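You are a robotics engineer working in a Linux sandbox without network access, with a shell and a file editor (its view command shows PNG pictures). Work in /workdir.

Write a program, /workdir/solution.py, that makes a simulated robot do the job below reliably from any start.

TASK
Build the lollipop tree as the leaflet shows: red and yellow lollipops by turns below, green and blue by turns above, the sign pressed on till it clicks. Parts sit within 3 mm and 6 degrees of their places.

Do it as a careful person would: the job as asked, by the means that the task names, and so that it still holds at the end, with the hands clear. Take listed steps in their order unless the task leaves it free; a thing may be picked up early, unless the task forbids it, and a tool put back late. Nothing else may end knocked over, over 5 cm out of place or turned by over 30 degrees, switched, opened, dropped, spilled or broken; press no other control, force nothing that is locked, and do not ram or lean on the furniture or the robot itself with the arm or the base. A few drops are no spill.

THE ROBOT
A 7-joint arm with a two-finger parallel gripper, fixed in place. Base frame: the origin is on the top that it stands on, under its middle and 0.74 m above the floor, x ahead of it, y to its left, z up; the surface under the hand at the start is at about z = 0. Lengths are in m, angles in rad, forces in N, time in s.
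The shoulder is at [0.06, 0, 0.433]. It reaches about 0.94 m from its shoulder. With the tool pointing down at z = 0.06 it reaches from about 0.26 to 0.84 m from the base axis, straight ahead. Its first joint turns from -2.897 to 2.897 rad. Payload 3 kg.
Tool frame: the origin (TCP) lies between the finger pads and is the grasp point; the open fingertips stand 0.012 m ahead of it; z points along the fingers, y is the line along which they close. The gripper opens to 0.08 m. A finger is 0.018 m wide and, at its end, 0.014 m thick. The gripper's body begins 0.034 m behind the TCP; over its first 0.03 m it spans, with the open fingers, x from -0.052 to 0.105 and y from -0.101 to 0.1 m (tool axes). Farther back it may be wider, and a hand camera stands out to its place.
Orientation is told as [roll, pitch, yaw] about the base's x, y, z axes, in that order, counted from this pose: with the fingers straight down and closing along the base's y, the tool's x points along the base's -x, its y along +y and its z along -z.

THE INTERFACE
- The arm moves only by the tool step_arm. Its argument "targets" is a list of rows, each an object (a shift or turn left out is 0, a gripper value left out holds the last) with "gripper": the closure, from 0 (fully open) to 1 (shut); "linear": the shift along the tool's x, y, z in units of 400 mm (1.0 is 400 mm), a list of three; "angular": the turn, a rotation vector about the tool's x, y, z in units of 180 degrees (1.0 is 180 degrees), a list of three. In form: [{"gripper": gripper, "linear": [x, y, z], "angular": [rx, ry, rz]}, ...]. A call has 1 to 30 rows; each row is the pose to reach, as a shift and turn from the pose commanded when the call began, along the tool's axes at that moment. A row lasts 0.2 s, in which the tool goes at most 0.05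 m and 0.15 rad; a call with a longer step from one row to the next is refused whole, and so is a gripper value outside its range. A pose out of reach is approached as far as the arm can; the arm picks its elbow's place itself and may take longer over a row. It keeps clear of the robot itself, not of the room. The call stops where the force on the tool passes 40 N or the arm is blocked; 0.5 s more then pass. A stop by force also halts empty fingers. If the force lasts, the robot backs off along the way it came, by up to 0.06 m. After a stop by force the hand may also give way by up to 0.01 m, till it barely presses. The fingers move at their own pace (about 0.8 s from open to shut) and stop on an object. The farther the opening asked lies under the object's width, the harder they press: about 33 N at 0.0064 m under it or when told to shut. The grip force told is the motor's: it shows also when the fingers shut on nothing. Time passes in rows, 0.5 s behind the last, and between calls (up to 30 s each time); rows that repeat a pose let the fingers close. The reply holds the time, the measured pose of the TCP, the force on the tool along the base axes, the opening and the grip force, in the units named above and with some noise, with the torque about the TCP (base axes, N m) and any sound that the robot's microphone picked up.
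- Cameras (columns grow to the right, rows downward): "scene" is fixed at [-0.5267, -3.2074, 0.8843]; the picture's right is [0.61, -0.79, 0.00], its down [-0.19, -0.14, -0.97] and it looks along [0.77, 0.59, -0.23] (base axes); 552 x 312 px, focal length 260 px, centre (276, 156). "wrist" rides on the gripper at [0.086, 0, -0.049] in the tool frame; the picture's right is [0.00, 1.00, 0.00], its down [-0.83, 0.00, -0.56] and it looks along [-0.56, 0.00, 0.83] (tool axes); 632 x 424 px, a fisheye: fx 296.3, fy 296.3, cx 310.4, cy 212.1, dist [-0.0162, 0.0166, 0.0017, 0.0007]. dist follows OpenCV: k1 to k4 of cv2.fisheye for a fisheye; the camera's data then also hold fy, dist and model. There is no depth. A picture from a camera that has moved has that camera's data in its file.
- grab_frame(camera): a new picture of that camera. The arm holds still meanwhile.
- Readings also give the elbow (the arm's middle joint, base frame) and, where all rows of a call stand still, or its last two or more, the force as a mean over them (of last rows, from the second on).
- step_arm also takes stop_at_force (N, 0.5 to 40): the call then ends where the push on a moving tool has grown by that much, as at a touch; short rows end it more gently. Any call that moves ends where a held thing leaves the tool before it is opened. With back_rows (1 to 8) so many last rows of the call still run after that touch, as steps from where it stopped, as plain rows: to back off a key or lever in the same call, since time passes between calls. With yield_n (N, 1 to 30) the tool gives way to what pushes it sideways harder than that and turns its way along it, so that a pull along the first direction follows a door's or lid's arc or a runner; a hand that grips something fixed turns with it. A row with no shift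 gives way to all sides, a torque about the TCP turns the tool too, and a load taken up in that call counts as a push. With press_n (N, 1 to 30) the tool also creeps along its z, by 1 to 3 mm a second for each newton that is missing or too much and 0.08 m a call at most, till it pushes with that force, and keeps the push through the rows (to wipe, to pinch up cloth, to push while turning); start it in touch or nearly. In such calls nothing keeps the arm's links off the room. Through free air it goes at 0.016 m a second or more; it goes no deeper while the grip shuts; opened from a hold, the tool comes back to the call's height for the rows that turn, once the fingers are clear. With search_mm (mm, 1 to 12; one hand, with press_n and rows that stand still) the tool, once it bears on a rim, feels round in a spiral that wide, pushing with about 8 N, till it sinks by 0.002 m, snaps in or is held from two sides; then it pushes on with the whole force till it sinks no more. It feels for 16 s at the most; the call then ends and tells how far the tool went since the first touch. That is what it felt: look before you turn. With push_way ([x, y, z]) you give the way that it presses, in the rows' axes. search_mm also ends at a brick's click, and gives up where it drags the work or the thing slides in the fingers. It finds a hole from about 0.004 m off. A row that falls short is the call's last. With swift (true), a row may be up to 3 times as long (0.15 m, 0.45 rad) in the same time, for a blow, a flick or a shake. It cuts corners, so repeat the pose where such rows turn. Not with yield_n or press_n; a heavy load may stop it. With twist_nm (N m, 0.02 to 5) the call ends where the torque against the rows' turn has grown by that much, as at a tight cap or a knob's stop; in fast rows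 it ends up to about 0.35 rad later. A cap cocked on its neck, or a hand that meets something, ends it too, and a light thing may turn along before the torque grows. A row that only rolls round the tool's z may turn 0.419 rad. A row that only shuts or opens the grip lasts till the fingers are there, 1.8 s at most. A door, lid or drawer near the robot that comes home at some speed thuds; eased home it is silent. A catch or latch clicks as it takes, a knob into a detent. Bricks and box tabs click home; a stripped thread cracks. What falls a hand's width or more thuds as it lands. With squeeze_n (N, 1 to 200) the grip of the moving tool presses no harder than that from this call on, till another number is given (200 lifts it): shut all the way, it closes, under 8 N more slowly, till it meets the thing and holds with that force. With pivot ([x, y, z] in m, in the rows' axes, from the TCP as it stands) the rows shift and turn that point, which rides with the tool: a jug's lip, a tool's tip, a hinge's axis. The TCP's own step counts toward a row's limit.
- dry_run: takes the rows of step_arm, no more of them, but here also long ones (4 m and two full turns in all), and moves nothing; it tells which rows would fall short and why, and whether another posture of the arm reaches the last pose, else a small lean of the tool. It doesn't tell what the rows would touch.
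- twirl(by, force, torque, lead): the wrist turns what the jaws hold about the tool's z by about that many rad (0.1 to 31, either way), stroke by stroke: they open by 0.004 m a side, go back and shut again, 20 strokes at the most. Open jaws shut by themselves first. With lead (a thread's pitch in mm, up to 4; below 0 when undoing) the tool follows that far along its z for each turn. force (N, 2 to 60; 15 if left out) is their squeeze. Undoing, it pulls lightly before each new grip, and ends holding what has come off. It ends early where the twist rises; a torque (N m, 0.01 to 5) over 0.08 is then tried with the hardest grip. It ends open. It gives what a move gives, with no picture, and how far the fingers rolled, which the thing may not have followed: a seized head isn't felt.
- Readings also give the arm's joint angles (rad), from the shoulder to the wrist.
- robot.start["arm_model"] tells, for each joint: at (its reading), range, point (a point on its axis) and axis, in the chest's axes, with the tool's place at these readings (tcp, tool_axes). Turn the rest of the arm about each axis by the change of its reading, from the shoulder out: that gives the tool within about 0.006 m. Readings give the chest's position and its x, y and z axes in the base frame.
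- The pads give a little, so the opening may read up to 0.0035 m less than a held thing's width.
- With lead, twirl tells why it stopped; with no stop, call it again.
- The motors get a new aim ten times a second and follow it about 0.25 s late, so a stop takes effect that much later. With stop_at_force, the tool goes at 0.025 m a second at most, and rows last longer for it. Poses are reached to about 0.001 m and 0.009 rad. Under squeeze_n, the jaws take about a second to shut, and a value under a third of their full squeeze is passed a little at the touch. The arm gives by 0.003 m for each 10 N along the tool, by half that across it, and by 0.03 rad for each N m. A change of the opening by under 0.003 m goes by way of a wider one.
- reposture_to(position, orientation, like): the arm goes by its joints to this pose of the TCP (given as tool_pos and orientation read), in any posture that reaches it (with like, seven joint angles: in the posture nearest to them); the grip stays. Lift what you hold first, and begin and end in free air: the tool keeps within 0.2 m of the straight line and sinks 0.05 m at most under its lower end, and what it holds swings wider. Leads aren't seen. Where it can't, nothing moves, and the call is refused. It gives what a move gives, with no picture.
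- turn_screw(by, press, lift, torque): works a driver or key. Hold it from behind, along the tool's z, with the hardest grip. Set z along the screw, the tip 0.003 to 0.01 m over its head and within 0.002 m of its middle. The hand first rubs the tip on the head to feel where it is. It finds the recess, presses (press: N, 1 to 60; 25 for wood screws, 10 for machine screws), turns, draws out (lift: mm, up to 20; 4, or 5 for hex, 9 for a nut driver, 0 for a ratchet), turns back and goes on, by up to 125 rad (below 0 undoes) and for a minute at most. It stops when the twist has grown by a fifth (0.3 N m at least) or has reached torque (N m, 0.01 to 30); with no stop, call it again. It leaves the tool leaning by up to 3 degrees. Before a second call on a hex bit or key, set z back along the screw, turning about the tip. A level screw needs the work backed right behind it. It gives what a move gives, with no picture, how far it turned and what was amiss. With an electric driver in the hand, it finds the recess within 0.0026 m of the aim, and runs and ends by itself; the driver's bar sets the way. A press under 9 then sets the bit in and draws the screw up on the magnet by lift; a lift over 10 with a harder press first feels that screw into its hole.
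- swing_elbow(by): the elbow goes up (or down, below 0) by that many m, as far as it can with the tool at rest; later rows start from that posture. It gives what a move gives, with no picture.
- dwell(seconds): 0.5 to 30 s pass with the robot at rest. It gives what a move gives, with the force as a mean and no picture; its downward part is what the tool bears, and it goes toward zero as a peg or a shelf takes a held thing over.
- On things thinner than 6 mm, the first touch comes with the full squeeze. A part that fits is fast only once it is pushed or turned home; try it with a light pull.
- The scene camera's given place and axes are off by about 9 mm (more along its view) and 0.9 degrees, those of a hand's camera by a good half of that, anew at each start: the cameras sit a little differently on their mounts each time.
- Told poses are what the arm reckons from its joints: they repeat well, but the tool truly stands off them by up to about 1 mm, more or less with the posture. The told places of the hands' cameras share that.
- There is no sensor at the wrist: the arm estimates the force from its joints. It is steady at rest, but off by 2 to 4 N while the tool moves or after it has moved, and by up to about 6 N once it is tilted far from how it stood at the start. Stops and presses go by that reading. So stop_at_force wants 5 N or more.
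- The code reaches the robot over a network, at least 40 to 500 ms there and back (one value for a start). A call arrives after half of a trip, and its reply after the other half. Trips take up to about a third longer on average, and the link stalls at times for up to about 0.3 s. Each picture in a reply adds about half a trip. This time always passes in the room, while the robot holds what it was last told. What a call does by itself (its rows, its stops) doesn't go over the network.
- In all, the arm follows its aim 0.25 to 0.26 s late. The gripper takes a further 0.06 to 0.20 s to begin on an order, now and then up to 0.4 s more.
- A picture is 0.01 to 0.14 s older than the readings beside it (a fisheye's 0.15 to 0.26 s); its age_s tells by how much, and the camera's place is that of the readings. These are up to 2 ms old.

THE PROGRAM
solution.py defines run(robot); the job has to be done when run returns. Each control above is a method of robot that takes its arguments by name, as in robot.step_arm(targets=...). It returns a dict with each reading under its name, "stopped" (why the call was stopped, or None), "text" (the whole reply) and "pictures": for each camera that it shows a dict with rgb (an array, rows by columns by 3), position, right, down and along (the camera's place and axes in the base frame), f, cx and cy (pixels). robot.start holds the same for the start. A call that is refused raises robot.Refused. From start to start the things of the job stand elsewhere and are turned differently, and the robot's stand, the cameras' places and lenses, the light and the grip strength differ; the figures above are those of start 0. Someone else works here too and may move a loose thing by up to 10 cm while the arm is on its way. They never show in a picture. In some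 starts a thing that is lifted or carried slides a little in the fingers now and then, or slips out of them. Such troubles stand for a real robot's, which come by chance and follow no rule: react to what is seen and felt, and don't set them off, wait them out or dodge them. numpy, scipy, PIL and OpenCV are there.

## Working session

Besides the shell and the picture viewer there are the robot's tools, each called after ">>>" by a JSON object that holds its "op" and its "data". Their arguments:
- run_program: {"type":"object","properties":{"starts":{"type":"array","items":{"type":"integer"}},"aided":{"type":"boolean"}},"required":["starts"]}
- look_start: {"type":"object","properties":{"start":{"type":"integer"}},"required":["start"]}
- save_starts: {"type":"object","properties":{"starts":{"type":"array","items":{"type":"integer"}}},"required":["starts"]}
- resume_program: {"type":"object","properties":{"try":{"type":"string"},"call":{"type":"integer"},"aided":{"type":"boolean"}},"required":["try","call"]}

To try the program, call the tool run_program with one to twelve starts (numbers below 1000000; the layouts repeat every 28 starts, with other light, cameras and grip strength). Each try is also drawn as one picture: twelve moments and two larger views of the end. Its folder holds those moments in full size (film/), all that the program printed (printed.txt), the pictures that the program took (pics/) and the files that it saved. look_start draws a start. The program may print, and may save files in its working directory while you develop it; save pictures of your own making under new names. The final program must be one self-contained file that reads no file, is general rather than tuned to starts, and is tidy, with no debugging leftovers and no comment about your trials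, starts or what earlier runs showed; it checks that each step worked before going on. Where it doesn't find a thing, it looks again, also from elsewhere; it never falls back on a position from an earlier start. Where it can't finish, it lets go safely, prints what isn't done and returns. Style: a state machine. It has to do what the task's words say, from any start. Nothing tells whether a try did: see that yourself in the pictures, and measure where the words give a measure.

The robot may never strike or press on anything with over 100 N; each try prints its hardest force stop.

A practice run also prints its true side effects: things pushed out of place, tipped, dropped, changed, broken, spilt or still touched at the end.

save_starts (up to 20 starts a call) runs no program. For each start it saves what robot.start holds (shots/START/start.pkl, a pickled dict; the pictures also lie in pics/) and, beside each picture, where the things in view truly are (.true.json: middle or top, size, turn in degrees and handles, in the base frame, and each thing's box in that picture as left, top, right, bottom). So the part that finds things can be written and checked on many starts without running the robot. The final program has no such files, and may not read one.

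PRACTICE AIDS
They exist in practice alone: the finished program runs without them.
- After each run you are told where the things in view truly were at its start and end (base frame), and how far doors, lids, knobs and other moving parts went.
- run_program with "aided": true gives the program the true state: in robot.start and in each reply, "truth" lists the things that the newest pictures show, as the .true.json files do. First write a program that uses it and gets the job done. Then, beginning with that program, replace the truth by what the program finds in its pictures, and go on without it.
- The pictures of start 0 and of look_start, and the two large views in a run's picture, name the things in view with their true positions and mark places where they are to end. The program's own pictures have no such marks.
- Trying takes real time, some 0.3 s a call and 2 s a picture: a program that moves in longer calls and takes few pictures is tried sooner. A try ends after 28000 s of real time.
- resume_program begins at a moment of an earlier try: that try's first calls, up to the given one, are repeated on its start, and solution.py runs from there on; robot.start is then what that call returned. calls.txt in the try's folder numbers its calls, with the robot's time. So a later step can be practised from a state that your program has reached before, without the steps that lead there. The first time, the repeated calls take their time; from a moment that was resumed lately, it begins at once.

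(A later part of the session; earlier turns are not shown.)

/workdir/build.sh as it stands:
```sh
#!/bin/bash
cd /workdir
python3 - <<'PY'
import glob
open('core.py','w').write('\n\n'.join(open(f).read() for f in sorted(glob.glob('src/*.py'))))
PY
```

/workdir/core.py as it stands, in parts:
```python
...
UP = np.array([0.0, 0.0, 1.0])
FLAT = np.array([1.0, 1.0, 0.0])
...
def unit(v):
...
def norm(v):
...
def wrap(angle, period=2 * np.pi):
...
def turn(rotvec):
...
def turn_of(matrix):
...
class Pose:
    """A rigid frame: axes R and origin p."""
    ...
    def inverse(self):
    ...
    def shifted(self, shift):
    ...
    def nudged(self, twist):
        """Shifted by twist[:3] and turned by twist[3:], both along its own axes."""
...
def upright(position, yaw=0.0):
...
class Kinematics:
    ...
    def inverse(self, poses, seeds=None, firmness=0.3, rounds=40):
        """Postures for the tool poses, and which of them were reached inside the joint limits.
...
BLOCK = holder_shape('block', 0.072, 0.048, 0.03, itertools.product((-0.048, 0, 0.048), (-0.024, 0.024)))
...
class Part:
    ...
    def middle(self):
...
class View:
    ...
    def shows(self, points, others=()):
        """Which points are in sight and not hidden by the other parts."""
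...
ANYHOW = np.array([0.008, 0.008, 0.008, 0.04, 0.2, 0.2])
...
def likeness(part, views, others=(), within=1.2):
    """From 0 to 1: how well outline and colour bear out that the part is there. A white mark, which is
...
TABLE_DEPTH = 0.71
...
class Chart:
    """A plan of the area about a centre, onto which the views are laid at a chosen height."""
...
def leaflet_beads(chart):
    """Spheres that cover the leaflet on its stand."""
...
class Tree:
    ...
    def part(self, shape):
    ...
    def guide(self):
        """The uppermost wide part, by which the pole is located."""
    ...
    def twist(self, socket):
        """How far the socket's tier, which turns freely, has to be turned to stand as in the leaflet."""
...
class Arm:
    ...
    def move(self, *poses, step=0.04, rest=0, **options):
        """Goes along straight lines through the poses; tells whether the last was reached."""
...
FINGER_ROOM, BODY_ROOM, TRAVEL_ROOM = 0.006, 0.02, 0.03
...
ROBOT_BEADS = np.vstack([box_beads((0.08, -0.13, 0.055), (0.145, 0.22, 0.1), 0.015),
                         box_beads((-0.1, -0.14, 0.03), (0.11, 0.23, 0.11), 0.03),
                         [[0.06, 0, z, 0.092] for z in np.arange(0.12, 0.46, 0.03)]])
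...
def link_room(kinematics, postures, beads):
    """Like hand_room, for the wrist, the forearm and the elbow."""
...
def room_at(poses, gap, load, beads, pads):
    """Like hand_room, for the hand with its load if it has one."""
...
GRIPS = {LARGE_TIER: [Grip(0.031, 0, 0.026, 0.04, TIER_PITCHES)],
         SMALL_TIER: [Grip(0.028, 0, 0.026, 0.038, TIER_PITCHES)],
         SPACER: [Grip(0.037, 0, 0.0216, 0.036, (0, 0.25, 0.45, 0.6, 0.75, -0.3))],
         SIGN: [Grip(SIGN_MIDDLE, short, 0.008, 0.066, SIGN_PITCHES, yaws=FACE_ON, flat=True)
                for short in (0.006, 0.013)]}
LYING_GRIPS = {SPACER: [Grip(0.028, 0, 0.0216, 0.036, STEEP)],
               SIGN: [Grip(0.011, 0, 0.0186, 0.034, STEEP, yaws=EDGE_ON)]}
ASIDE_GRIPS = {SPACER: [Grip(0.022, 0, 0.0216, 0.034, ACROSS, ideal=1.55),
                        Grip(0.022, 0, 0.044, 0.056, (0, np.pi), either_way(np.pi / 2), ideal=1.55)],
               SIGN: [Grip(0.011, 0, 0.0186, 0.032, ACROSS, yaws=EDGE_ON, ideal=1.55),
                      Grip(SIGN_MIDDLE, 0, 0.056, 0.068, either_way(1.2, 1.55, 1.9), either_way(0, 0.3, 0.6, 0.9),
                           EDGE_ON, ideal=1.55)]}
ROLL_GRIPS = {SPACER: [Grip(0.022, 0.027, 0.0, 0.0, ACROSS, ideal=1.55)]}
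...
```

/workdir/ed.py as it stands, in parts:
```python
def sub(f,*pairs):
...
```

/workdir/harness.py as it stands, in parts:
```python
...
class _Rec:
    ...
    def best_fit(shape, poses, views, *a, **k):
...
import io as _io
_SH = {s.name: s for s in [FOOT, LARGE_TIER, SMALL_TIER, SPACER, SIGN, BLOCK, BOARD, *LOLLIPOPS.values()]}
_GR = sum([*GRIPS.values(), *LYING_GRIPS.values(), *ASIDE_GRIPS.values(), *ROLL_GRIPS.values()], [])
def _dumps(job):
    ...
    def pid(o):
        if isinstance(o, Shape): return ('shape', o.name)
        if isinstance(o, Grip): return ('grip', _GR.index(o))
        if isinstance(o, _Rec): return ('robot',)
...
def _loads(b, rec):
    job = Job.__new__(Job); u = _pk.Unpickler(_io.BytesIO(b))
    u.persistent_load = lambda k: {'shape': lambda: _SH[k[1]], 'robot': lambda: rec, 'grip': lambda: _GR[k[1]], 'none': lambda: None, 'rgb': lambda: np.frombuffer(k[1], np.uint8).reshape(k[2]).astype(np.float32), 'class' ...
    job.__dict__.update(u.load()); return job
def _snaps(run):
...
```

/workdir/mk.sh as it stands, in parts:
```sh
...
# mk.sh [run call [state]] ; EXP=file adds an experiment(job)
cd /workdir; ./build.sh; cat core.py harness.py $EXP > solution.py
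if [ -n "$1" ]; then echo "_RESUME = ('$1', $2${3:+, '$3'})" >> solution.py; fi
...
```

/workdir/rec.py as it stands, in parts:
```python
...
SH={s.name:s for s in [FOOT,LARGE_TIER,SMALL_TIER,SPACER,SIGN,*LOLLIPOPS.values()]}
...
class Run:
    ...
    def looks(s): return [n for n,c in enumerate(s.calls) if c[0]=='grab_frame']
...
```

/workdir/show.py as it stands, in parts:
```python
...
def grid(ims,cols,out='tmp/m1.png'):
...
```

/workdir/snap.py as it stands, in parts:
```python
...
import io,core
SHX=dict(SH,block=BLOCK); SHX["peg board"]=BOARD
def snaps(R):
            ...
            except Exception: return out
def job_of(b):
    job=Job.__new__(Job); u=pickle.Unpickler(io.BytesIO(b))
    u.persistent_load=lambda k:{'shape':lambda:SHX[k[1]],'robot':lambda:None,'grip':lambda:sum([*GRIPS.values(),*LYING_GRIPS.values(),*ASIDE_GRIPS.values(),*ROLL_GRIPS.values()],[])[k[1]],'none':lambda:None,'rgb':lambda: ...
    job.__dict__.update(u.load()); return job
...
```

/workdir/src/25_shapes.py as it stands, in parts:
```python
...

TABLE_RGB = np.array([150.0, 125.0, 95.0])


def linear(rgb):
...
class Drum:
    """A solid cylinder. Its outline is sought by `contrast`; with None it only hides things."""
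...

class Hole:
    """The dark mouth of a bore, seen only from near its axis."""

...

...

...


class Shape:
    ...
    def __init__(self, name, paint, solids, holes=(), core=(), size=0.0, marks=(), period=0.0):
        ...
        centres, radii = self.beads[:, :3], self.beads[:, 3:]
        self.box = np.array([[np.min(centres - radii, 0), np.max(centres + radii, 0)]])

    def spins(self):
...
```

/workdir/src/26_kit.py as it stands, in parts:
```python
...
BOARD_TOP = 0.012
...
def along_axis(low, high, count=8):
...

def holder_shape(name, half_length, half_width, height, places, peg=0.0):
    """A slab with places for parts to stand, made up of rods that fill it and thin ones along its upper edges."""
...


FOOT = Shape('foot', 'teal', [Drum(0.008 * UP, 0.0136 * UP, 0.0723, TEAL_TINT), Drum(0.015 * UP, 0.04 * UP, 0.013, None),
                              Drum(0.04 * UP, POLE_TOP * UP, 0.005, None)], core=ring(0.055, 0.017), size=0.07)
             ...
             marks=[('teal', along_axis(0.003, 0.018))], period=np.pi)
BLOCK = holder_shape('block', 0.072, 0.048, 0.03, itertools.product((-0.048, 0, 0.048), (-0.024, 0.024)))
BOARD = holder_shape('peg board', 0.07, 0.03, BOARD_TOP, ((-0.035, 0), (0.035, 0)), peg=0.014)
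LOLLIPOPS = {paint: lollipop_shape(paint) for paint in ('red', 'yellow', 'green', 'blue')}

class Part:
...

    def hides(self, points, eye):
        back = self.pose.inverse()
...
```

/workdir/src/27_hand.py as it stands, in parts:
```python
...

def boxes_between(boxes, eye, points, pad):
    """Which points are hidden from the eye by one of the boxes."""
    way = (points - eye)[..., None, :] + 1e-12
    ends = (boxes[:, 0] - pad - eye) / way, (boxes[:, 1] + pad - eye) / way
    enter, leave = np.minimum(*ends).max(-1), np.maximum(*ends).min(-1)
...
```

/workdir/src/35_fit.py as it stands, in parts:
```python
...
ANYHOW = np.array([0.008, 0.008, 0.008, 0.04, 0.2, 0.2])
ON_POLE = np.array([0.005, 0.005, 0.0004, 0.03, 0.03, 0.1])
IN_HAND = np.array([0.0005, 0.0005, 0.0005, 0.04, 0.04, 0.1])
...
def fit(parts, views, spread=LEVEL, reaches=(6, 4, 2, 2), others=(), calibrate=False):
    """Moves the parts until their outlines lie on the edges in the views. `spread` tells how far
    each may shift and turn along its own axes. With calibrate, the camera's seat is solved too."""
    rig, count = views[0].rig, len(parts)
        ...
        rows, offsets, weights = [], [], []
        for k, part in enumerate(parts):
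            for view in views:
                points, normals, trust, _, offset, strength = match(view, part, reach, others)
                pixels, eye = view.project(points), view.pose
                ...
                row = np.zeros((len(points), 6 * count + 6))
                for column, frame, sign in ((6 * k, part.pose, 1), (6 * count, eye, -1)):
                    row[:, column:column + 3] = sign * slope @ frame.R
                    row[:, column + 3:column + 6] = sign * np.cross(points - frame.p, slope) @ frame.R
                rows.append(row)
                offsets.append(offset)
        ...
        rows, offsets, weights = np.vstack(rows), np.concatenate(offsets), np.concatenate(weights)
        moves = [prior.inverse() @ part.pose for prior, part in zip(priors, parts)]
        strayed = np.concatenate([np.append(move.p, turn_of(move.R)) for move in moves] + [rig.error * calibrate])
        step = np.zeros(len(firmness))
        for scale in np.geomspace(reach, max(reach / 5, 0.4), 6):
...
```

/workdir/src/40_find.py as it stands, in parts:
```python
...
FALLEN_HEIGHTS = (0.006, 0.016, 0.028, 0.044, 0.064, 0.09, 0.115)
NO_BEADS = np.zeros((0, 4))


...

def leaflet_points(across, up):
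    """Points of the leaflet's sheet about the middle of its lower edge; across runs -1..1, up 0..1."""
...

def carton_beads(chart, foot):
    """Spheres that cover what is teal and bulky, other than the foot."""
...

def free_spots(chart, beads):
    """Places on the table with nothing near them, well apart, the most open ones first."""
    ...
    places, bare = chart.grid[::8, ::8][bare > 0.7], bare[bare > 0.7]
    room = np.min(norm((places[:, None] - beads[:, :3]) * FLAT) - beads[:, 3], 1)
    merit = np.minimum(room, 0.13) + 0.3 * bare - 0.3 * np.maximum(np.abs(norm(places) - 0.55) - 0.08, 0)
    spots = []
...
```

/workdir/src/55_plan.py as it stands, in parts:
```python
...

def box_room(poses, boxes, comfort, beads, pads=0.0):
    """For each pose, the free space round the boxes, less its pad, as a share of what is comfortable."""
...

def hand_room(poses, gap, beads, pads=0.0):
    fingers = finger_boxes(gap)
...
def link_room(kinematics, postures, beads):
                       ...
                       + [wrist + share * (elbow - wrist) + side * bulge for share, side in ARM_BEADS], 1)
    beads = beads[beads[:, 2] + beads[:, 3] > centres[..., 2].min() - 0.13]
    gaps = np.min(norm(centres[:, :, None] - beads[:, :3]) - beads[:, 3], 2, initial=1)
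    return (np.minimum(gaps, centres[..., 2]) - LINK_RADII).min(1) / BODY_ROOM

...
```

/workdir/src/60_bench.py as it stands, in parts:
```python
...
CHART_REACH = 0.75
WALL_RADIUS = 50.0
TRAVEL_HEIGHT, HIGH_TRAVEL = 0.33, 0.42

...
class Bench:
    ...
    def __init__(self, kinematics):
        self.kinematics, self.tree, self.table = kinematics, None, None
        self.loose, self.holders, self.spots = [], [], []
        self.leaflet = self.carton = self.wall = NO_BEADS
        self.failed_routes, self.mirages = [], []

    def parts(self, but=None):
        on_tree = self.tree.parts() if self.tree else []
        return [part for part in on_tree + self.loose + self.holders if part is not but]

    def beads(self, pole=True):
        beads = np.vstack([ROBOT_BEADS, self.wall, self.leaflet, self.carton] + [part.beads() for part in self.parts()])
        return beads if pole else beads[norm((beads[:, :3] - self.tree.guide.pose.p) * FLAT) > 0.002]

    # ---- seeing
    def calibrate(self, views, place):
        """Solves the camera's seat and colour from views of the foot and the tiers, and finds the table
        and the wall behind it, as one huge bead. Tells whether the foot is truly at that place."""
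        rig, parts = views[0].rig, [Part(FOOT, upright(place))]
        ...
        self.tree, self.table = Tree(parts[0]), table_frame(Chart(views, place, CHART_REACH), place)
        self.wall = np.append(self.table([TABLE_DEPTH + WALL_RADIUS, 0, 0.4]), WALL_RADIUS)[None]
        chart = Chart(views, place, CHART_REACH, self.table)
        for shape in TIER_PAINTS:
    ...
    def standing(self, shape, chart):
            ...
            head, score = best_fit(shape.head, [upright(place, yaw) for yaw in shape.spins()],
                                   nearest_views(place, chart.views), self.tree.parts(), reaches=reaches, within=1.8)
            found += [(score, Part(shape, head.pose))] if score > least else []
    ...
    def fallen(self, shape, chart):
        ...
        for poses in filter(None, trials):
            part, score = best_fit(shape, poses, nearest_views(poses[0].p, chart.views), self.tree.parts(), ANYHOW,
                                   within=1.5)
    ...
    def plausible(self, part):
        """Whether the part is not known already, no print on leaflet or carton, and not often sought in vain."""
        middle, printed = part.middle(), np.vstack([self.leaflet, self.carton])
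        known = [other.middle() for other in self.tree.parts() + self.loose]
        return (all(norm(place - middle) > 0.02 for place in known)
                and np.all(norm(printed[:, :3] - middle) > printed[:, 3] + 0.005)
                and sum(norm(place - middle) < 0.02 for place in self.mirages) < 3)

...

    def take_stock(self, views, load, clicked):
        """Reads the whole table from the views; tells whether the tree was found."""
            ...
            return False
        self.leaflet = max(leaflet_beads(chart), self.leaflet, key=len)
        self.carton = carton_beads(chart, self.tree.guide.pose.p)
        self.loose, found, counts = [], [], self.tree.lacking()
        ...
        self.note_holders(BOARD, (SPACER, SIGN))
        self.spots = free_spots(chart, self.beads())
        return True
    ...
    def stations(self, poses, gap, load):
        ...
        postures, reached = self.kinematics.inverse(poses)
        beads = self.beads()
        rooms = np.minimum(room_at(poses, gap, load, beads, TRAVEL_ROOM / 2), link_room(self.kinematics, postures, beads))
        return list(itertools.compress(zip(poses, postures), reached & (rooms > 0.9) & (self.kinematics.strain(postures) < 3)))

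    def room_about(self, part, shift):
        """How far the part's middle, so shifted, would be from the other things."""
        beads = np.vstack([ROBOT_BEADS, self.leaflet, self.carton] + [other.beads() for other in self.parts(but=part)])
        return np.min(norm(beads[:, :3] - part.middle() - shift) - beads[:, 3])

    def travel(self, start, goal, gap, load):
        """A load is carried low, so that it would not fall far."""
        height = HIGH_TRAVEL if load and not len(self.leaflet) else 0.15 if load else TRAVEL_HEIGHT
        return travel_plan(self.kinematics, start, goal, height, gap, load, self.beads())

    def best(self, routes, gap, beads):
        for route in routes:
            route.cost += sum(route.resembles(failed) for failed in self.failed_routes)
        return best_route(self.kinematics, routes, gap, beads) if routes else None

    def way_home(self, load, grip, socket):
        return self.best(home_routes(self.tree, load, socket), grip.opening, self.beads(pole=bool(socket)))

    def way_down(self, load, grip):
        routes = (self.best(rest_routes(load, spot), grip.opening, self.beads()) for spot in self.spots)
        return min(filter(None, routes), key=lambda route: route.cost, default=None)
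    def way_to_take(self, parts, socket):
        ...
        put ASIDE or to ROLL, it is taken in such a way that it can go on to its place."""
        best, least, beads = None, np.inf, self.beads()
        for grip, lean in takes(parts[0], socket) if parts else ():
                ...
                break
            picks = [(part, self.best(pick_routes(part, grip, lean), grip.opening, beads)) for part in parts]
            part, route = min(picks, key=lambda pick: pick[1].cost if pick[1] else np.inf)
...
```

View /workdir/tmp/m1.png

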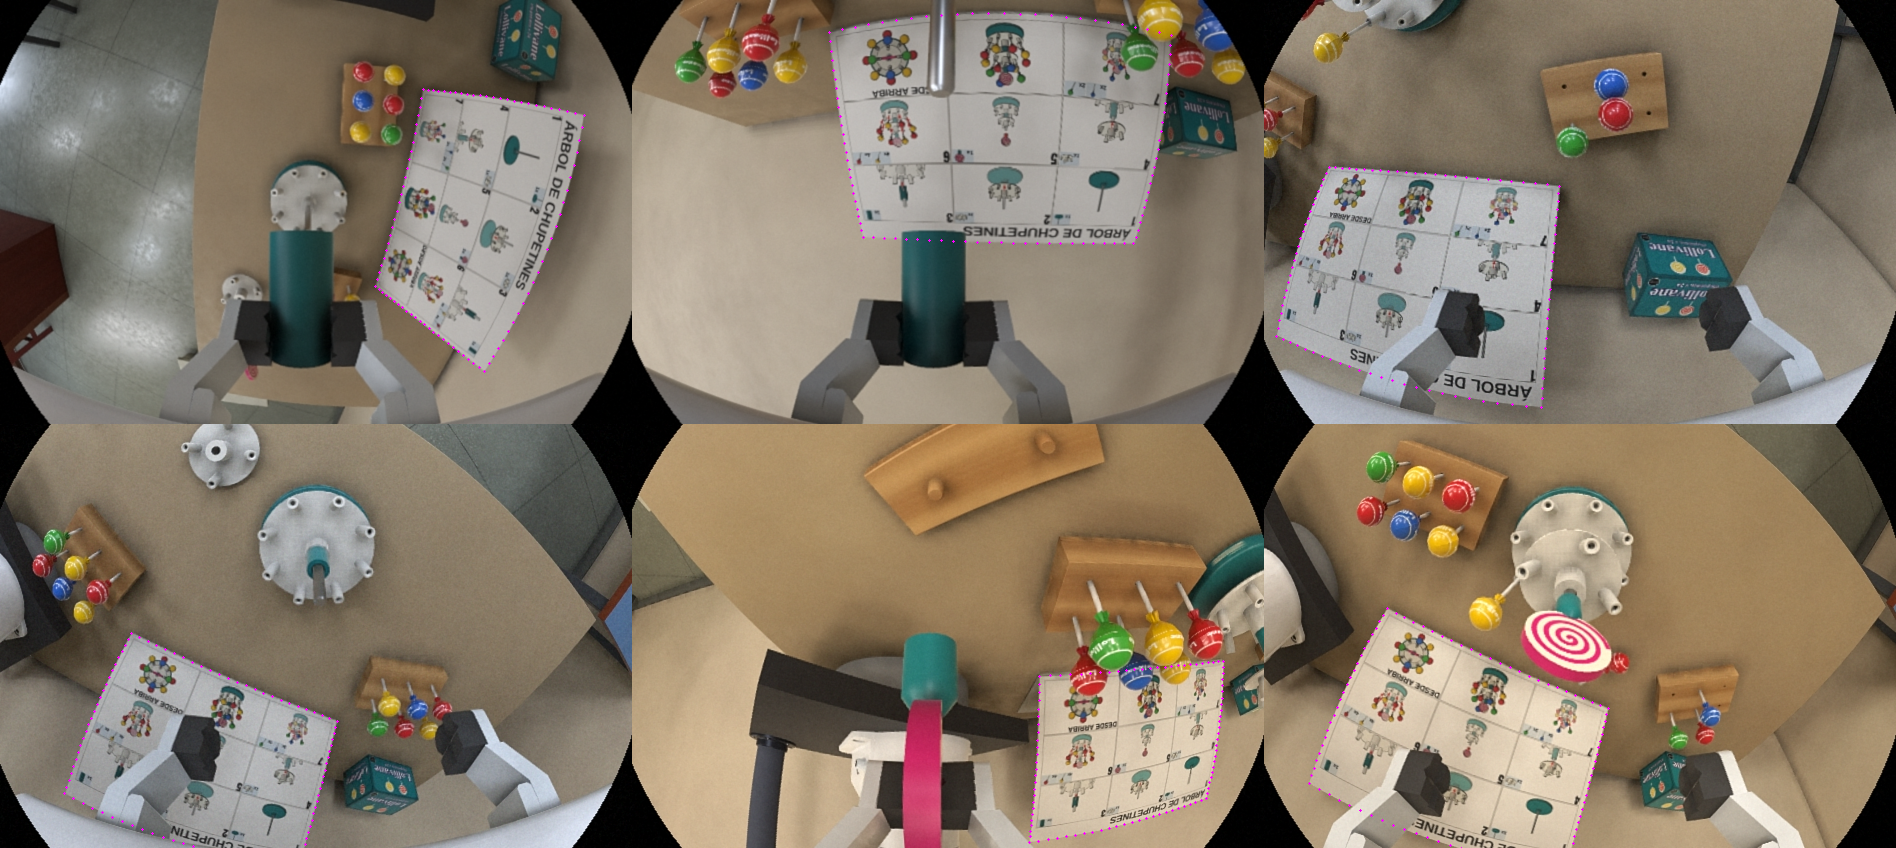

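```bash
cd /workdir && cat ed.py && cat > /tmp/e1.py <<'E'
import sys; sys.path.insert(0,'/workdir')
from ed import sub
sub('src/25_shapes.py', '''class Hole:
    """The dark mouth''', '''class Slab:
    """A box that reaches `half` each way from its pose."""

    trust = 1.0

    def __init__(self, pose, half, contrast=None):
        self.pose, self.half, self.contrast = pose, np.array(half), contrast

    def outline(self, eye, spacing):
        eye, pieces = self.pose.inverse()(eye), [(np.zeros((0, 3)),) * 3]
        for k, sides in itertools.product(range(3), itertools.product((-1, 1), repeat=2)):
            out, steps = np.insert(sides, k, 0), np.arange(-self.half[k], self.half[k], spacing)[:, None]
            if np.sum(out * eye > self.half) == 1:
                along, same = self.pose.R[:, k], np.ones_like(steps)
                pieces.append((self.pose(out * self.half) + steps * along, same * along, same * (self.pose.R @ out)))
        return [np.concatenate(column) for column in zip(*pieces)]

    def crossed(self, points, ways, pad):
        back = self.pose.inverse()
        return boxes_between(np.array([[-self.half, self.half]]), back(points), back(points + ways), pad)

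    def beads(self):
        return NO_BEADS


class Hole:
    """The dark mouth''',
'''        self.box = np.array([[np.min(centres - radii, 0), np.max(centres + radii, 0)]])
''','''        self.box = np.array([[np.min(centres - radii, 0, initial=0), np.max(centres + radii, 0, initial=0)]])
''',
'''TABLE_RGB = np.array([150.0, 125.0, 95.0])
''','''TABLE_RGB = np.array([150.0, 125.0, 95.0])
NO_BEADS = np.zeros((0, 4))
''')
sub('src/27_hand.py','''def boxes_between(boxes, eye, points, pad):
    """Which points are hidden from the eye by one of the boxes."""
    way = (points - eye)[..., None, :] + 1e-12
    ends =''','''def boxes_between(boxes, eye, points, pad):
    """Which points are hidden from the eye by one of the boxes."""
    way, eye = (points - eye)[..., None, :] + 1e-12, eye[..., None, :]
    ends =''')
s=open('src/26_kit.py').read()
a,b=s.index('def holder_shape'),s.index("FOOT = Shape")
s=s[:a]+'''def holder_shape(name, half, places, peg=0.0):
    """A slab with places for parts to stand, and pegs there if it has any."""
    top, places = 2 * half[2] * UP, np.array([(x, y, 0) for x, y in places])
    pegs = [Drum(place + top, place + top + peg * UP, 0.005, None) for place in places if peg]
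    return Shape(name, None, [Slab(Pose(p=top / 2), half)] + pegs, core=places)


def sheet_points(across, up):
    """Points of the leaflet's face about the middle of its lower edge; across runs -1..1, up 0..1."""
    across, up = np.meshgrid(across, up)
    return np.stack([0.2105 * across, 0.151 * up, 0.0045 + 0.2615 * up], -1).reshape(-1, 3)


'''+s[b:]
open('src/26_kit.py','w').write(s)
sub('src/26_kit.py',"""BLOCK = holder_shape('block', 0.072, 0.048, 0.03, itertools.product((-0.048, 0, 0.048), (-0.024, 0.024)))
BOARD = holder_shape('peg board', 0.07, 0.03, BOARD_TOP, ((-0.035, 0), (0.035, 0)), peg=0.014)
""","""BLOCK = holder_shape('block', (0.072, 0.048, 0.015), itertools.product((-0.048, 0, 0.048), (-0.024, 0.024)))
BOARD = holder_shape('peg board', (0.07, 0.03, BOARD_TOP / 2), ((-0.035, 0), (0.035, 0)), peg=0.014)
SHEET = Pose(turn([-np.pi / 6, 0, 0]), sheet_points(0, 0.5)[0]) @ Pose(p=(0, 0.001, 0))
LEAFLET = Shape('leaflet', 'white', [Slab(SHEET, (0.2105, 0.001, 0.151), PALER)], core=sheet_points(0, 0.5))
""",
'''    def hides(self, points, eye):''','''    def slabs(self):
        return [Slab(self.pose @ solid.pose, solid.half) for solid in self.shape.solids if isinstance(solid, Slab)]

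    def hides(self, points, eye):''')
s=open('src/40_find.py').read()
a,b=s.index('def leaflet_points'),s.index('def carton_beads')
s=s[:a]+'''def leaflet_poses(chart):
    """Roughly where the leaflet stands, if a white sheet of its size shows."""
    rows = (-0.08, 0.08, 0.3, 0.5, 0.75)
    across = np.array([-1.25, -1.1, -0.9, -0.7, -0.45, -0.15, 0.15, 0.45, 0.7, 0.9, 1.1, 1.25])
    white = [chart.share('white', sheet_points(0, up)[0, 2]) for up in rows]
    middles = chart.grid[::3, ::3][white[2][::3, ::3] > 0.5]
    best, poses = 12.0, []
    for yaw in np.arange(0, 2 * np.pi, np.pi / 45) if len(middles) else ():
        frame = upright(-turn(UP * yaw) @ (sheet_points(0, rows[2])[0] * FLAT), yaw)
        score = sum(chart.at(layer, middles[:, None] + frame(sheet_points(across, up)))
                    @ np.where((np.abs(across) < 1) & (up > 0), 1.0, -1.5) for layer, up in zip(white, rows))
        if score.max() > best:
            best, poses = score.max(), [frame.shifted(middles[score.argmax()])]
    return poses


'''+s[b:]
open('src/40_find.py','w').write(s)
sub('src/40_find.py','''NO_BEADS = np.zeros((0, 4))
''','',
'''def free_spots(chart, beads):''','''def free_spots(chart, obstacles):''',
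'''    room = np.min(norm((places[:, None] - beads[:, :3]) * FLAT) - beads[:, 3], 1)
''','''    room = obstacles.from_points(places[:, None] + along_axis(0.015, 0.18, 4)).min(1)
''')
sub('src/35_fit.py','''each may shift and turn along its own axes.''','''each may shift, and turn about its own axes.''',
'''                for column, frame, sign in ((6 * k, part.pose, 1), (6 * count, eye, -1)):
                    row[:, column:column + 3] = sign * slope @ frame.R
                    row[:, column + 3:column + 6] = sign * np.cross(points - frame.p, slope) @ frame.R
''','''                row[:, 6 * k:6 * k + 6] = np.hstack([slope, np.cross(points - part.pose.p, slope) @ part.pose.R])
                row[:, -6:] = -np.hstack([slope @ eye.R, np.cross(points - eye.p, slope) @ eye.R])
''',
'''        moves = [prior.inverse() @ part.pose for prior, part in zip(priors, parts)]
        strayed = np.concatenate([np.append(move.p, turn_of(move.R)) for move in moves] + [rig.error * calibrate])
''','''        moves = [np.append(part.pose.p - old.p, turn_of(old.R.T @ part.pose.R)) for old, part in zip(priors, parts)]
        strayed = np.concatenate(moves + [rig.error * calibrate])
''',
'''        for k, part in enumerate(parts):
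            part.pose = part.pose.nudged(step[6 * k:6 * k + 6])
''','''        for part, twist in zip(parts, step.reshape(-1, 6)):
            part.pose = Pose(part.pose.R @ turn(twist[3:]), part.pose.p + twist[:3])
''',
'''ON_POLE =''','''LYING = np.array([0.008, 0.008, 0.001, 0.02, 0.2, 0.2])
ON_POLE =''')
s=open('src/55_plan.py').read()
a,b=s.index('def box_room'),s.index('def hand_room')
s=s[:a]+'''class Obstacles:
    """What the arm has to keep clear of: beads (x, y, z, radius) and slabs."""

    def __init__(self, beads, slabs):
        self.beads, self.halves = beads, np.array([slab.half for slab in slabs]).reshape(-1, 3)
        self.axes = np.array([slab.pose.R for slab in slabs]).reshape(-1, 3, 3)
        self.middles = np.array([slab.pose.p for slab in slabs]).reshape(-1, 3)

    def in_slabs(self, points):
        """The points (... x 3) in the frame of each slab (... x slabs x 3)."""
        return np.einsum('sij,...si->...sj', self.axes, points[..., None, :] - self.middles)

    def from_points(self, points, within=0.2):
        """How far each point is from the nearest obstacle, as far as that is within the limit."""
        beads = self.beads[self.beads[:, 2] + self.beads[:, 3] > np.min(points[..., 2], initial=1) - within]
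        gaps = (norm(points[..., None, :] - beads[:, :3]) - beads[:, 3],
                norm(np.maximum(np.abs(self.in_slabs(points)) - self.halves, 0)))
        return np.min(np.concatenate(gaps, -1), -1, initial=within)

    def from_boxes(self, pose, boxes, within):
        """Like from_points, for boxes in this pose; the table counts too. A box is at least as far
        from a slab as it is along any of their axes or of the directions across these."""
        local, radii = pose.inverse()(self.beads[:, :3]), self.beads[:, 3:]
        close = np.all(np.maximum(boxes[:, 0].min(0) - local, local - boxes[:, 1].max(0)) - radii < within, 1)
        own = pose.R.T @ self.axes
        across = unit(np.cross(own[:, :, None], np.eye(3)).reshape(-1, 9, 3) + 1e-9)
        ways = np.concatenate([own, np.broadcast_to(np.eye(3), own.shape), across], 1)
        apart = (np.abs(ways @ self.in_slabs(pose(boxes.mean(1))).transpose(1, 2, 0))
                 - np.abs(ways) @ self.halves[..., None]
                 - np.abs(ways @ own.transpose(0, 2, 1)) @ (boxes[:, 1] - boxes[:, 0]).T / 2)
        return np.vstack([box_gaps(boxes, local[close]) - radii[close], apart.max(1), lowest(pose, boxes)]).min(0)


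def box_room(poses, boxes, comfort, obstacles, pads=0.0):
    """For each pose, the free space round the boxes, less its pad, as a share of what is comfortable."""
    return np.array([np.min((obstacles.from_boxes(pose, boxes, pad + np.max(comfort)) - pad) / comfort, initial=1)
                     for pose, pad in zip(poses, np.broadcast_to(pads, len(poses)))])


'''+s[b:]
s=s.replace('''    beads = beads[beads[:, 2] + beads[:, 3] > centres[..., 2].min() - 0.13]
    gaps = np.min(norm(centres[:, :, None] - beads[:, :3]) - beads[:, 3], 2, initial=1)
    return (np.minimum(gaps, centres[..., 2]) - LINK_RADII)''','''    return (np.minimum(obstacles.from_points(centres), centres[..., 2]) - LINK_RADII)''')
a=s.index('def hand_room')
import re
s=s[:a]+re.sub(r'\bbeads\b','obstacles',s[a:])
open('src/55_plan.py','w').write(s)
E
python3 /tmp/e1.py
```

```text
def sub(f,*pairs):
    s=open(f).read()
    for a,b in zip(pairs[::2],pairs[1::2]):
        assert a in s,(f,a); s=s.replace(a,b)
    open(f,'w').write(s)
```

```bash
cd /workdir && cat t_plan.py allplan.sh mkworld.py t_stock.py; ls worlds
```

```text
from rec import *
import types,time,os
def fmt(c):
    if isinstance(c, tuple): return '(' + ' '.join(fmt(x) for x in c) + ')'
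    return c.name[0] if isinstance(c, Shape) else '' if c is None or isinstance(c,Grip) else str(round(float(c), 2))
def load(s):
    w=pickle.load(open(f'worlds/{s}.pk','rb')); b=Bench(Kinematics(w['start']))
    b.tree=Tree(Part(FOOT,w['foot'])); b.loose=[Part(SH[n],p) for n,p in w['loose']]; b.note_holders(BLOCK,LOLLIPOPS.values()); b.note_holders(BOARD,(SPACER,SIGN)); b.leaflet,b.carton,b.spots,b.wall,b.table=w['leaflet'],w['carton'],w['spots'],w['wall'],w['table']
    return b,np.array(w['start']['joint angles'])
def trav(b,q,goal,gap,ld):
    P=b.travel(q,goal,gap,ld)
    if not P: return '[NONE]'
    r=travel_room(b.kinematics,P,gap,ld,b.beads())
    return (f'[{r:.1f}]' if r<0.85 else '')+('^' if len(P)>4 else '')
def sim(s,verbose,upto=99):
    b,q=load(s); out=[]; t0=time.time(); n=0
    while b.tree.wanted() and n<upto:
        n+=1; t=time.time(); plan=next(filter(None,b.plans()),None)
        if not plan:
            sh=b.tree.wanted()[0][0]; out.append('FAIL '+sh.name)
            if sh not in SEATS: out.append(str([(p.shape.paint,p.pose.p[:2].round(2)) for p in b.loose])+str([(fmt(k),p.paint) for p,k in b.tree.wanted()])); break
            b.loose=[p for p in b.loose if p.shape is not sh]; b.tree.stack.append(Part(sh,b.tree.seat(sh,b.tree.guide.pose.yaw))); continue
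        p,r,socket=plan; g,yaw,lean=r.choice; ld=Part(p.shape,g.tool(yaw-g.askew(yaw),lean).inverse())
        t1=trav(b,q,r.posture,g.opening,None); b.loose.remove(p)
        if socket is ASIDE:
            h=b.way_down(ld,g); out.append(f'ASIDE:{p.shape.paint}{r.cost:.1f}<{lean[0]},{lean[1]}>/{h and round(h.cost,1)}')
            if not h: break
            p.pose=h.contact@ld.pose; p.astray=True; b.loose.append(p); b.spots=np.array([x for x in b.spots if norm(x-p.middle()*FLAT)>0.09]); q=h.posture
            if n>24: break
            continue
        h=b.way_home(ld,g,socket)
        if h is None: out.append('NOHOME '+p.shape.name); break
        t2=trav(b,r.posture,h.posture,g.width,ld); q=h.posture
        if verbose: print(p.shape.name[:6],p.pose.p[:2],fmt(r.choice),round(r.cost,2),r.posture,'|',fmt(socket),fmt(h.choice),round(h.cost,2),round(time.time()-t,1),t1,t2)
        out.append(f'{t1}{r.cost:.1f}/{t2}{h.cost:.1f}'+(f'<{lean[0]},{lean[1]}>' if any(lean) else '')+('T' if abs(r.posture[4])>1.2 else ''))
        if p.shape in SEATS: b.tree.stack.append(Part(p.shape,b.tree.seat(p.shape,b.tree.guide.pose.yaw+h.choice)))
        else: b.tree.filled[socket]=p.shape.paint
    if upto==99: print(s,f'{time.time()-t0:.0f}s',*out,flush=True)
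    return b,q
if __name__=='__main__':
    for s in ([int(a) for a in sys.argv[1:] if a!='-q'] or sorted(int(f[:-3]) for f in os.listdir('worlds'))): sim(s,len(sys.argv)==2)
#!/bin/bash
W=($(ls worlds | sed 's/.pk//' | sort -n)); [ $# -gt 0 ] && W=("$@")
printf '%s\n' "${W[@]}" | OMP_NUM_THREADS=1 xargs -P2 -I{} python3 t_plan.py {} -q | grep -v '^No part' | sort -n
from rec import *
import types
def world(vs,start,foot):
    job=Job(types.SimpleNamespace(start=start)); job.arm.rig=vs[0].rig; job.arm.rig.error=np.zeros(6); job.arm.rig.gains=None
    job.tree=Tree(Part(FOOT,upright(foot*FLAT))); job.take_stock(vs)
    return dict(start={k:v for k,v in start.items()},foot=job.tree.stack[0].pose,loose=[(p.shape.name,p.pose) for p in job.loose],blocks=[p.pose for p in job.blocks],fixtures=job.fixtures)
if __name__=='__main__':
  for a in sys.argv[1:]:
    if a.startswith('r'):
        R=Run(a[1:]); s=int(R.dir.split('start')[1])%28; looks=R.looks()[1:9]; vs=[R.view(n) for n in looks]
        for v in vs: v.rig=vs[0].rig
        st=R.calls[0][2]; vs[0].rig.gains=None; foot=standing_poses(FOOT,Chart(vs,np.array([0.4,0,0]),0.8))[0].p
    else:
        s=int(a); vs=load_views(f'data/s{s}/v*.pkl'); st=pickle.load(open(f'data/s{s}/start.pkl','rb')); foot=np.array([t for t in truth_of(s) if 'foot' in t['name']][0]['centre'])
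    w=world(vs,st,foot); print(s,len(w['loose'])); pickle.dump(w,open(f'worlds/{s}.pk','wb'))
from rec import *
import types,time,core
def stock(vs,start):
    arm=Arm(types.SimpleNamespace(start=start)); b=Bench(arm.kinematics); rig=vs[0].rig; rig.error=np.zeros(6); rig.gains=None
    t=time.time()
    guess=standing_places(FOOT,Chart(vs,np.array([0.4,0,0]),0.8))[0]
    ok=b.calibrate(vs,guess); t1=time.time()-t
    st=b.standing; log=[]
    def standing(shape,chart):
        r=st(shape,chart); log.append(shape.name[:3]+':'+' '.join(f'{s:.2f}' for s,_ in r)); return r
    b.standing=standing
    fl=b.fallen
    def fallen(shape,chart):
        r=fl(shape,chart); log.append('FALLEN:'+' '.join(f'{s:.2f}' for s,_ in r)); return r
    b.fallen=fallen
    ok2=b.take_stock(vs,None,False)
    print(ok,ok2,f'{likeness(b.tree.stack[0],vs,within=2.0):.2f}',len(b.loose),len(b.leaflet),len(b.carton),len(b.spots),f'{t1:.0f}s {time.time()-t:.0f}s',*log)
    return b
if __name__=='__main__':
  for a in sys.argv[1:]:
    if a.startswith('r'):
        R=Run(a[1:]); s=int(R.dir.split('start')[1])%28; looks=R.looks()[1:9]; vs=[R.view(n) for n in looks]
        for v in vs: v.rig=vs[0].rig
        st=R.calls[0][2]
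    else:
        s=int(a); vs=load_views(f'data/s{s}/v*.pkl'); st=pickle.load(open(f'data/s{s}/start.pkl','rb'))
    print(s,end=' '); b=stock(vs,st)
    pickle.dump(dict(start=dict(st),foot=b.tree.stack[0].pose,loose=[(p.shape.name,p.pose) for p in b.loose],leaflet=b.leaflet,carton=b.carton,spots=b.spots,wall=b.wall,table=b.table),open(f'worlds/{s}.pk','wb'))
0.pk
1.pk
10.pk
11.pk
15.pk
18.pk
19.pk
2.pk
21.pk
27.pk
3.pk
4.pk
6.pk
```

```bash
cd /workdir && cat > /tmp/e2.py <<'E'
import sys; sys.path.insert(0,'/workdir')
from ed import sub
sub('src/60_bench.py','''WALL_RADIUS = 50.0
''','',
'''        self.loose, self.holders, self.spots = [], [], []
        self.leaflet = self.carton = self.wall = NO_BEADS
''','''        self.loose, self.holders, self.leaflet, self.walls, self.spots = [], [], [], [], []
        self.carton = NO_BEADS
''',
'''self.loose + self.holders if part is not but]''','''self.loose + self.holders + self.leaflet if part is not but]''',
'''    def beads(self, pole=True):
        beads = np.vstack([ROBOT_BEADS, self.wall, self.leaflet, self.carton] + [part.beads() for part in self.parts()])
        return beads if pole else beads[norm((beads[:, :3] - self.tree.guide.pose.p) * FLAT) > 0.002]
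''','''    def obstacles(self, pole=True):
        beads = np.vstack([ROBOT_BEADS, self.carton] + [part.beads() for part in self.parts()])
        beads = beads if pole else beads[norm((beads[:, :3] - self.tree.guide.pose.p) * FLAT) > 0.002]
        return Obstacles(beads, self.walls + [slab for part in self.parts() for slab in part.slabs()])
''',
'''        and the wall behind it, as one huge bead. Tells''','''        and the wall behind it. Tells''',
'''        self.wall = np.append(self.table([TABLE_DEPTH + WALL_RADIUS, 0, 0.4]), WALL_RADIUS)[None]
''','''        self.walls = [Slab(self.table @ Pose(p=(TABLE_DEPTH + 2, 0, 0)), (2, 2, 2))]
''',
'''        middle, printed = part.middle(), np.vstack([self.leaflet, self.carton])
''','''        middle, printed = part.middle(), Obstacles(self.carton, [slab for sheet in self.leaflet for slab in sheet.slabs()])
''',
'''                and np.all(norm(printed[:, :3] - middle) > printed[:, 3] + 0.005)
''','''                and printed.from_points(middle) > 0.007
''',
'''        self.leaflet = max(leaflet_beads(chart), self.leaflet, key=len)
''','''        self.note_leaflet(chart)
''',
'''    def take_stock(self''','''    def note_leaflet(self, chart):
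        poses = [sheet.pose for sheet in self.leaflet] + leaflet_poses(chart)
        if poses:
            sheet, score = best_fit(LEAFLET, poses, chart.views, reaches=(20, 10, 5, 3))
            self.leaflet = [sheet] if score > 0.3 or not self.leaflet else self.leaflet

    def take_stock(self''',
'free_spots(chart, self.beads())','free_spots(chart, self.obstacles())',
'''        beads = self.beads()
        rooms = np.minimum(room_at(poses, gap, load, beads, TRAVEL_ROOM / 2), link_room(self.kinematics, postures, beads))
''','''        obstacles = self.obstacles()
        rooms = np.minimum(room_at(poses, gap, load, obstacles, TRAVEL_ROOM / 2),
                           link_room(self.kinematics, postures, obstacles))
''',
'''    def room_about(self, part, shift):
        """How far the part's middle, so shifted, would be from the other things."""
        beads = np.vstack([ROBOT_BEADS, self.leaflet, self.carton] + [other.beads() for other in self.parts(but=part)])
        return np.min(norm(beads[:, :3] - part.middle() - shift) - beads[:, 3])

''','',
'not len(self.leaflet)','not self.leaflet',
'gap, load, self.beads())','gap, load, self.obstacles())',
'def best(self, routes, gap, beads)','def best(self, routes, gap, obstacles)',
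'routes, gap, beads) if routes','routes, gap, obstacles) if routes',
'self.beads(pole=','self.obstacles(pole=',
'grip.opening, self.beads()) for spot','grip.opening, self.obstacles()) for spot',
'best, least, beads = None, np.inf, self.beads()','best, least, obstacles = None, np.inf, self.obstacles()',
'grip.opening, beads)) for part','grip.opening, obstacles)) for part',
'''nearest_views(place, chart.views), self.tree.parts(), reaches''','''nearest_views(place, chart.views), self.tree.parts() + self.leaflet, reaches''',
'''chart.views), self.tree.parts(), ANYHOW,''','''chart.views), self.tree.parts() + self.leaflet, ANYHOW,''',
)
sub('snap.py','SHX=dict(SH,block=BLOCK); ','SHX=dict(SH,block=BLOCK,leaflet=LEAFLET); ',
"job.__dict__.update(u.load()); return job","""job.__dict__.update(u.load()); b=job.bench
    if not hasattr(b,'walls'): b.leaflet=[]; b.walls=[Slab(b.table @ Pose(p=(TABLE_DEPTH + 2, 0, 0)), (2, 2, 2))] if b.table else []
    return job""",
"sum([*GRIPS.values(),*LYING_GRIPS.values(),*ASIDE_GRIPS.values(),*ROLL_GRIPS.values()],[])[k[1]]","grip_of(k)",
"def job_of(b):","""def grip_of(k):
    if len(k)==2: return (sum([*GRIPS.values(),*LYING_GRIPS.values(),*ASIDE_GRIPS.values()],[])*3)[k[1]]
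    return getattr(core,k[1])[SHX[k[2]]][k[3]]
def job_of(b):""")
sub('harness.py',"BLOCK, BOARD, *LOLL","BLOCK, BOARD, LEAFLET, *LOLL",
"_GR = sum([*GRIPS.values(), *LYING_GRIPS.values(), *ASIDE_GRIPS.values(), *ROLL_GRIPS.values()], [])","_GR = {g: ('grip', t, s.name, i) for t in list(globals()) if t.endswith('GRIPS') for s, gs in globals()[t].items() for i, g in enumerate(gs)}",
"return ('grip', _GR.index(o))","return _GR[o]",
"'grip': lambda: _GR[k[1]]","'grip': lambda: globals()[k[1]][_SH[k[2]]][k[3]] if len(k) > 2 else None",
"    job.__dict__.update(u.load()); return job","""    job.__dict__.update(u.load()); b = job.bench
    if not hasattr(b, 'walls'): b.leaflet = []; b.walls = [Slab(b.table @ Pose(p=(TABLE_DEPTH + 2, 0, 0)), (2, 2, 2))]
    return job""")
E
python3 /tmp/e2.py && ./build.sh && cat > t_leaf.py <<'E'
from t_wood import *
for r in sys.argv[1:]:
    R=Run(r); tr=[t for n in R.looks() for t in R.calls[n][2].get('truth',[]) if t['name']=='leaflet'][:1]
    ts=[s for s in snaps(R) if s[1]=='take_stock']
    for k in sorted({0,len(ts)//2,len(ts)-1}):
        j,V=stock_views(R,k); b=j.bench; t=time.time()
        ch=Chart(V,b.table([0.3,0,0]),CHART_REACH,b.table); P=leaflet_poses(ch); b.leaflet=[]; b.note_leaflet(ch)
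        if not b.leaflet: print(r,k,'none'); continue
        L=b.leaflet[0]; c=L.pose([0,.096,0])
        print(r,k,len(V),'coarse err',np.round((P[0].p-L.pose.p)*1000),round(np.degrees(wrap(P[0].yaw-L.pose.yaw)),1),'fit',np.round(c*1000,1),round(np.degrees(L.pose.yaw),1),f'{likeness(L,V,within=2.0):.2f}',[(t['centre'],t['yaw']) for t in tr],f'{time.time()-t:.1f}s')
E
python3 t_leaf.py 026s27 026s3 026s14 026s20 026s9 025s55 025s38 024s30 024s32 024s35
```

```text
026s27 0 9 coarse err [-10.  -4.  -0.] -3.1 fit [472.7 342.7   0. ] -0.9 0.99 [([0.472, 0.343, 0.133], -1.0)] 4.9s
026s27 6 9 coarse err [-7.  8.  0.] 0.9 fit [472.7 342.4  -0. ] -0.9 0.99 [([0.472, 0.343, 0.133], -1.0)] 4.9s
026s27 12 9 coarse err [-10.  -4.  -0.] -3.1 fit [472.4 342.7   0. ] -0.9 0.99 [([0.472, 0.343, 0.133], -1.0)] 4.8s
026s3 0 9 coarse err [11.  1.  0.] -0.9 fit [ 271.9 -420.3   -0. ] 132.9 1.00 [([0.273, -0.422, 0.133], 133.0)] 4.4s
026s3 9 12 coarse err [11.  1.  0.] -0.8 fit [ 271.4 -420.7    0. ] 132.8 1.00 [([0.273, -0.422, 0.133], 133.0)] 5.9s
026s3 18 12 coarse err [11.  2. -0.] -0.8 fit [ 271.5 -420.8    0. ] 132.8 1.00 [([0.273, -0.422, 0.133], 133.0)] 5.6s
026s14 0 9 coarse err [ 7. -7.  0.] -4.1 fit [ 314.6 -476.7    0. ] 136.1 0.96 [([0.314, -0.477, 0.133], 136.0)] 4.5s
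026s14 7 11 coarse err [ 8. -7.  0.] -3.8 fit [ 314.  -476.4   -0. ] 135.8 0.99 [([0.314, -0.477, 0.133], 136.0)] 5.7s
026s14 13 12 coarse err [ 8. -7. -0.] -3.9 fit [ 314.1 -476.6    0. ] 135.9 0.99 [([0.314, -0.477, 0.133], 136.0)] 5.8s
026s20 0 9 coarse err [ 4. -0. -0.] -1.9 fit [ 233.2 -362.9    0. ] 129.9 1.00 [([0.233, -0.362, 0.133], 130.0)] 4.8s
026s20 14 12 coarse err [ 4. -0. -0.] -1.9 fit [ 233.2 -362.8    0. ] 129.9 0.99 [([0.233, -0.362, 0.133], 130.0)] 6.4s
026s20 27 9 coarse err [ 3. -0. -0.] -1.9 fit [ 233.4 -362.9    0. ] 129.9 1.00 [([0.233, -0.362, 0.133], 130.0)] 4.9s
026s9 0 9 coarse err [5. 8. 0.] 2.1 fit [463.1 438.3   0. ] 1.9 1.00 [] 5.0s
026s9 7 12 coarse err [5. 8. 0.] 2.1 fit [462.6 438.5   0. ] 1.9 0.97 [] 6.8s
026s9 13 12 coarse err [ 2. -4. -0.] -1.9 fit [462.6 438.9   0. ] 1.9 0.96 [] 6.7s
025s55 0 9 coarse err [-7. -4.  0.] 0.1 fit [471.5 339.    0.2] -0.1 0.92 [] 5.3s
025s55 6 9 coarse err [-7. -5.  0.] 0.3 fit [471.2 339.5  -0. ] -0.3 0.97 [] 5.0s
025s55 12 15 coarse err [-7.  7.  0.] 0.3 fit [471.2 339.6   0. ] -0.3 0.97 [] 8.6s
025s38 0 9 coarse err [2. 1. 0.] -3.3 fit [ 408.4 -112.2   -0. ] 179.3 0.97 [] 4.6s
025s38 1 9 coarse err [2. 1. 0.] -3.3 fit [ 408.4 -112.    -0. ] 179.3 0.97 [] 4.8s
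024s30 0 9 coarse err [ 1.  1. -0.] -1.4 fit [ 265.  -330.7    0.1] 121.4 0.94 [] 4.5s
024s30 6 9 coarse err [1. 1. 0.] -1.3 fit [ 265.2 -330.7    0. ] 121.3 0.98 [] 5.6s
024s30 12 12 coarse err [13.  1. -0.] -1.3 fit [ 265.  -330.9    0. ] 121.3 1.00 [] 6.0s
024s32 0 9 coarse err [5. 4. 0.] -2.3 fit [ 244.2 -377.     0. ] 138.3 0.93 [] 4.5s
024s32 5 12 coarse err [15.  6.  0.] 1.7 fit [ 244.2 -377.1    0. ] 138.3 1.00 [] 5.8s
024s32 10 15 coarse err [ 6. -8. -0.] -2.3 fit [ 244.  -377.2    0. ] 138.3 1.00 [] 6.9s
024s35 0 9 coarse err [-6. -2. -0.] 1.1 fit [579.7 436.9   0.1] -5.1 0.99 [] 4.7s
024s35 3 12 coarse err [-9. -2.  0.] -2.9 fit [579.6 437.1   0. ] -5.1 0.99 [] 6.5s
024s35 5 15 coarse err [-9. -2. -0.] -2.9 fit [579.7 437.    0.1] -5.1 1.00 [] 7.4s
```

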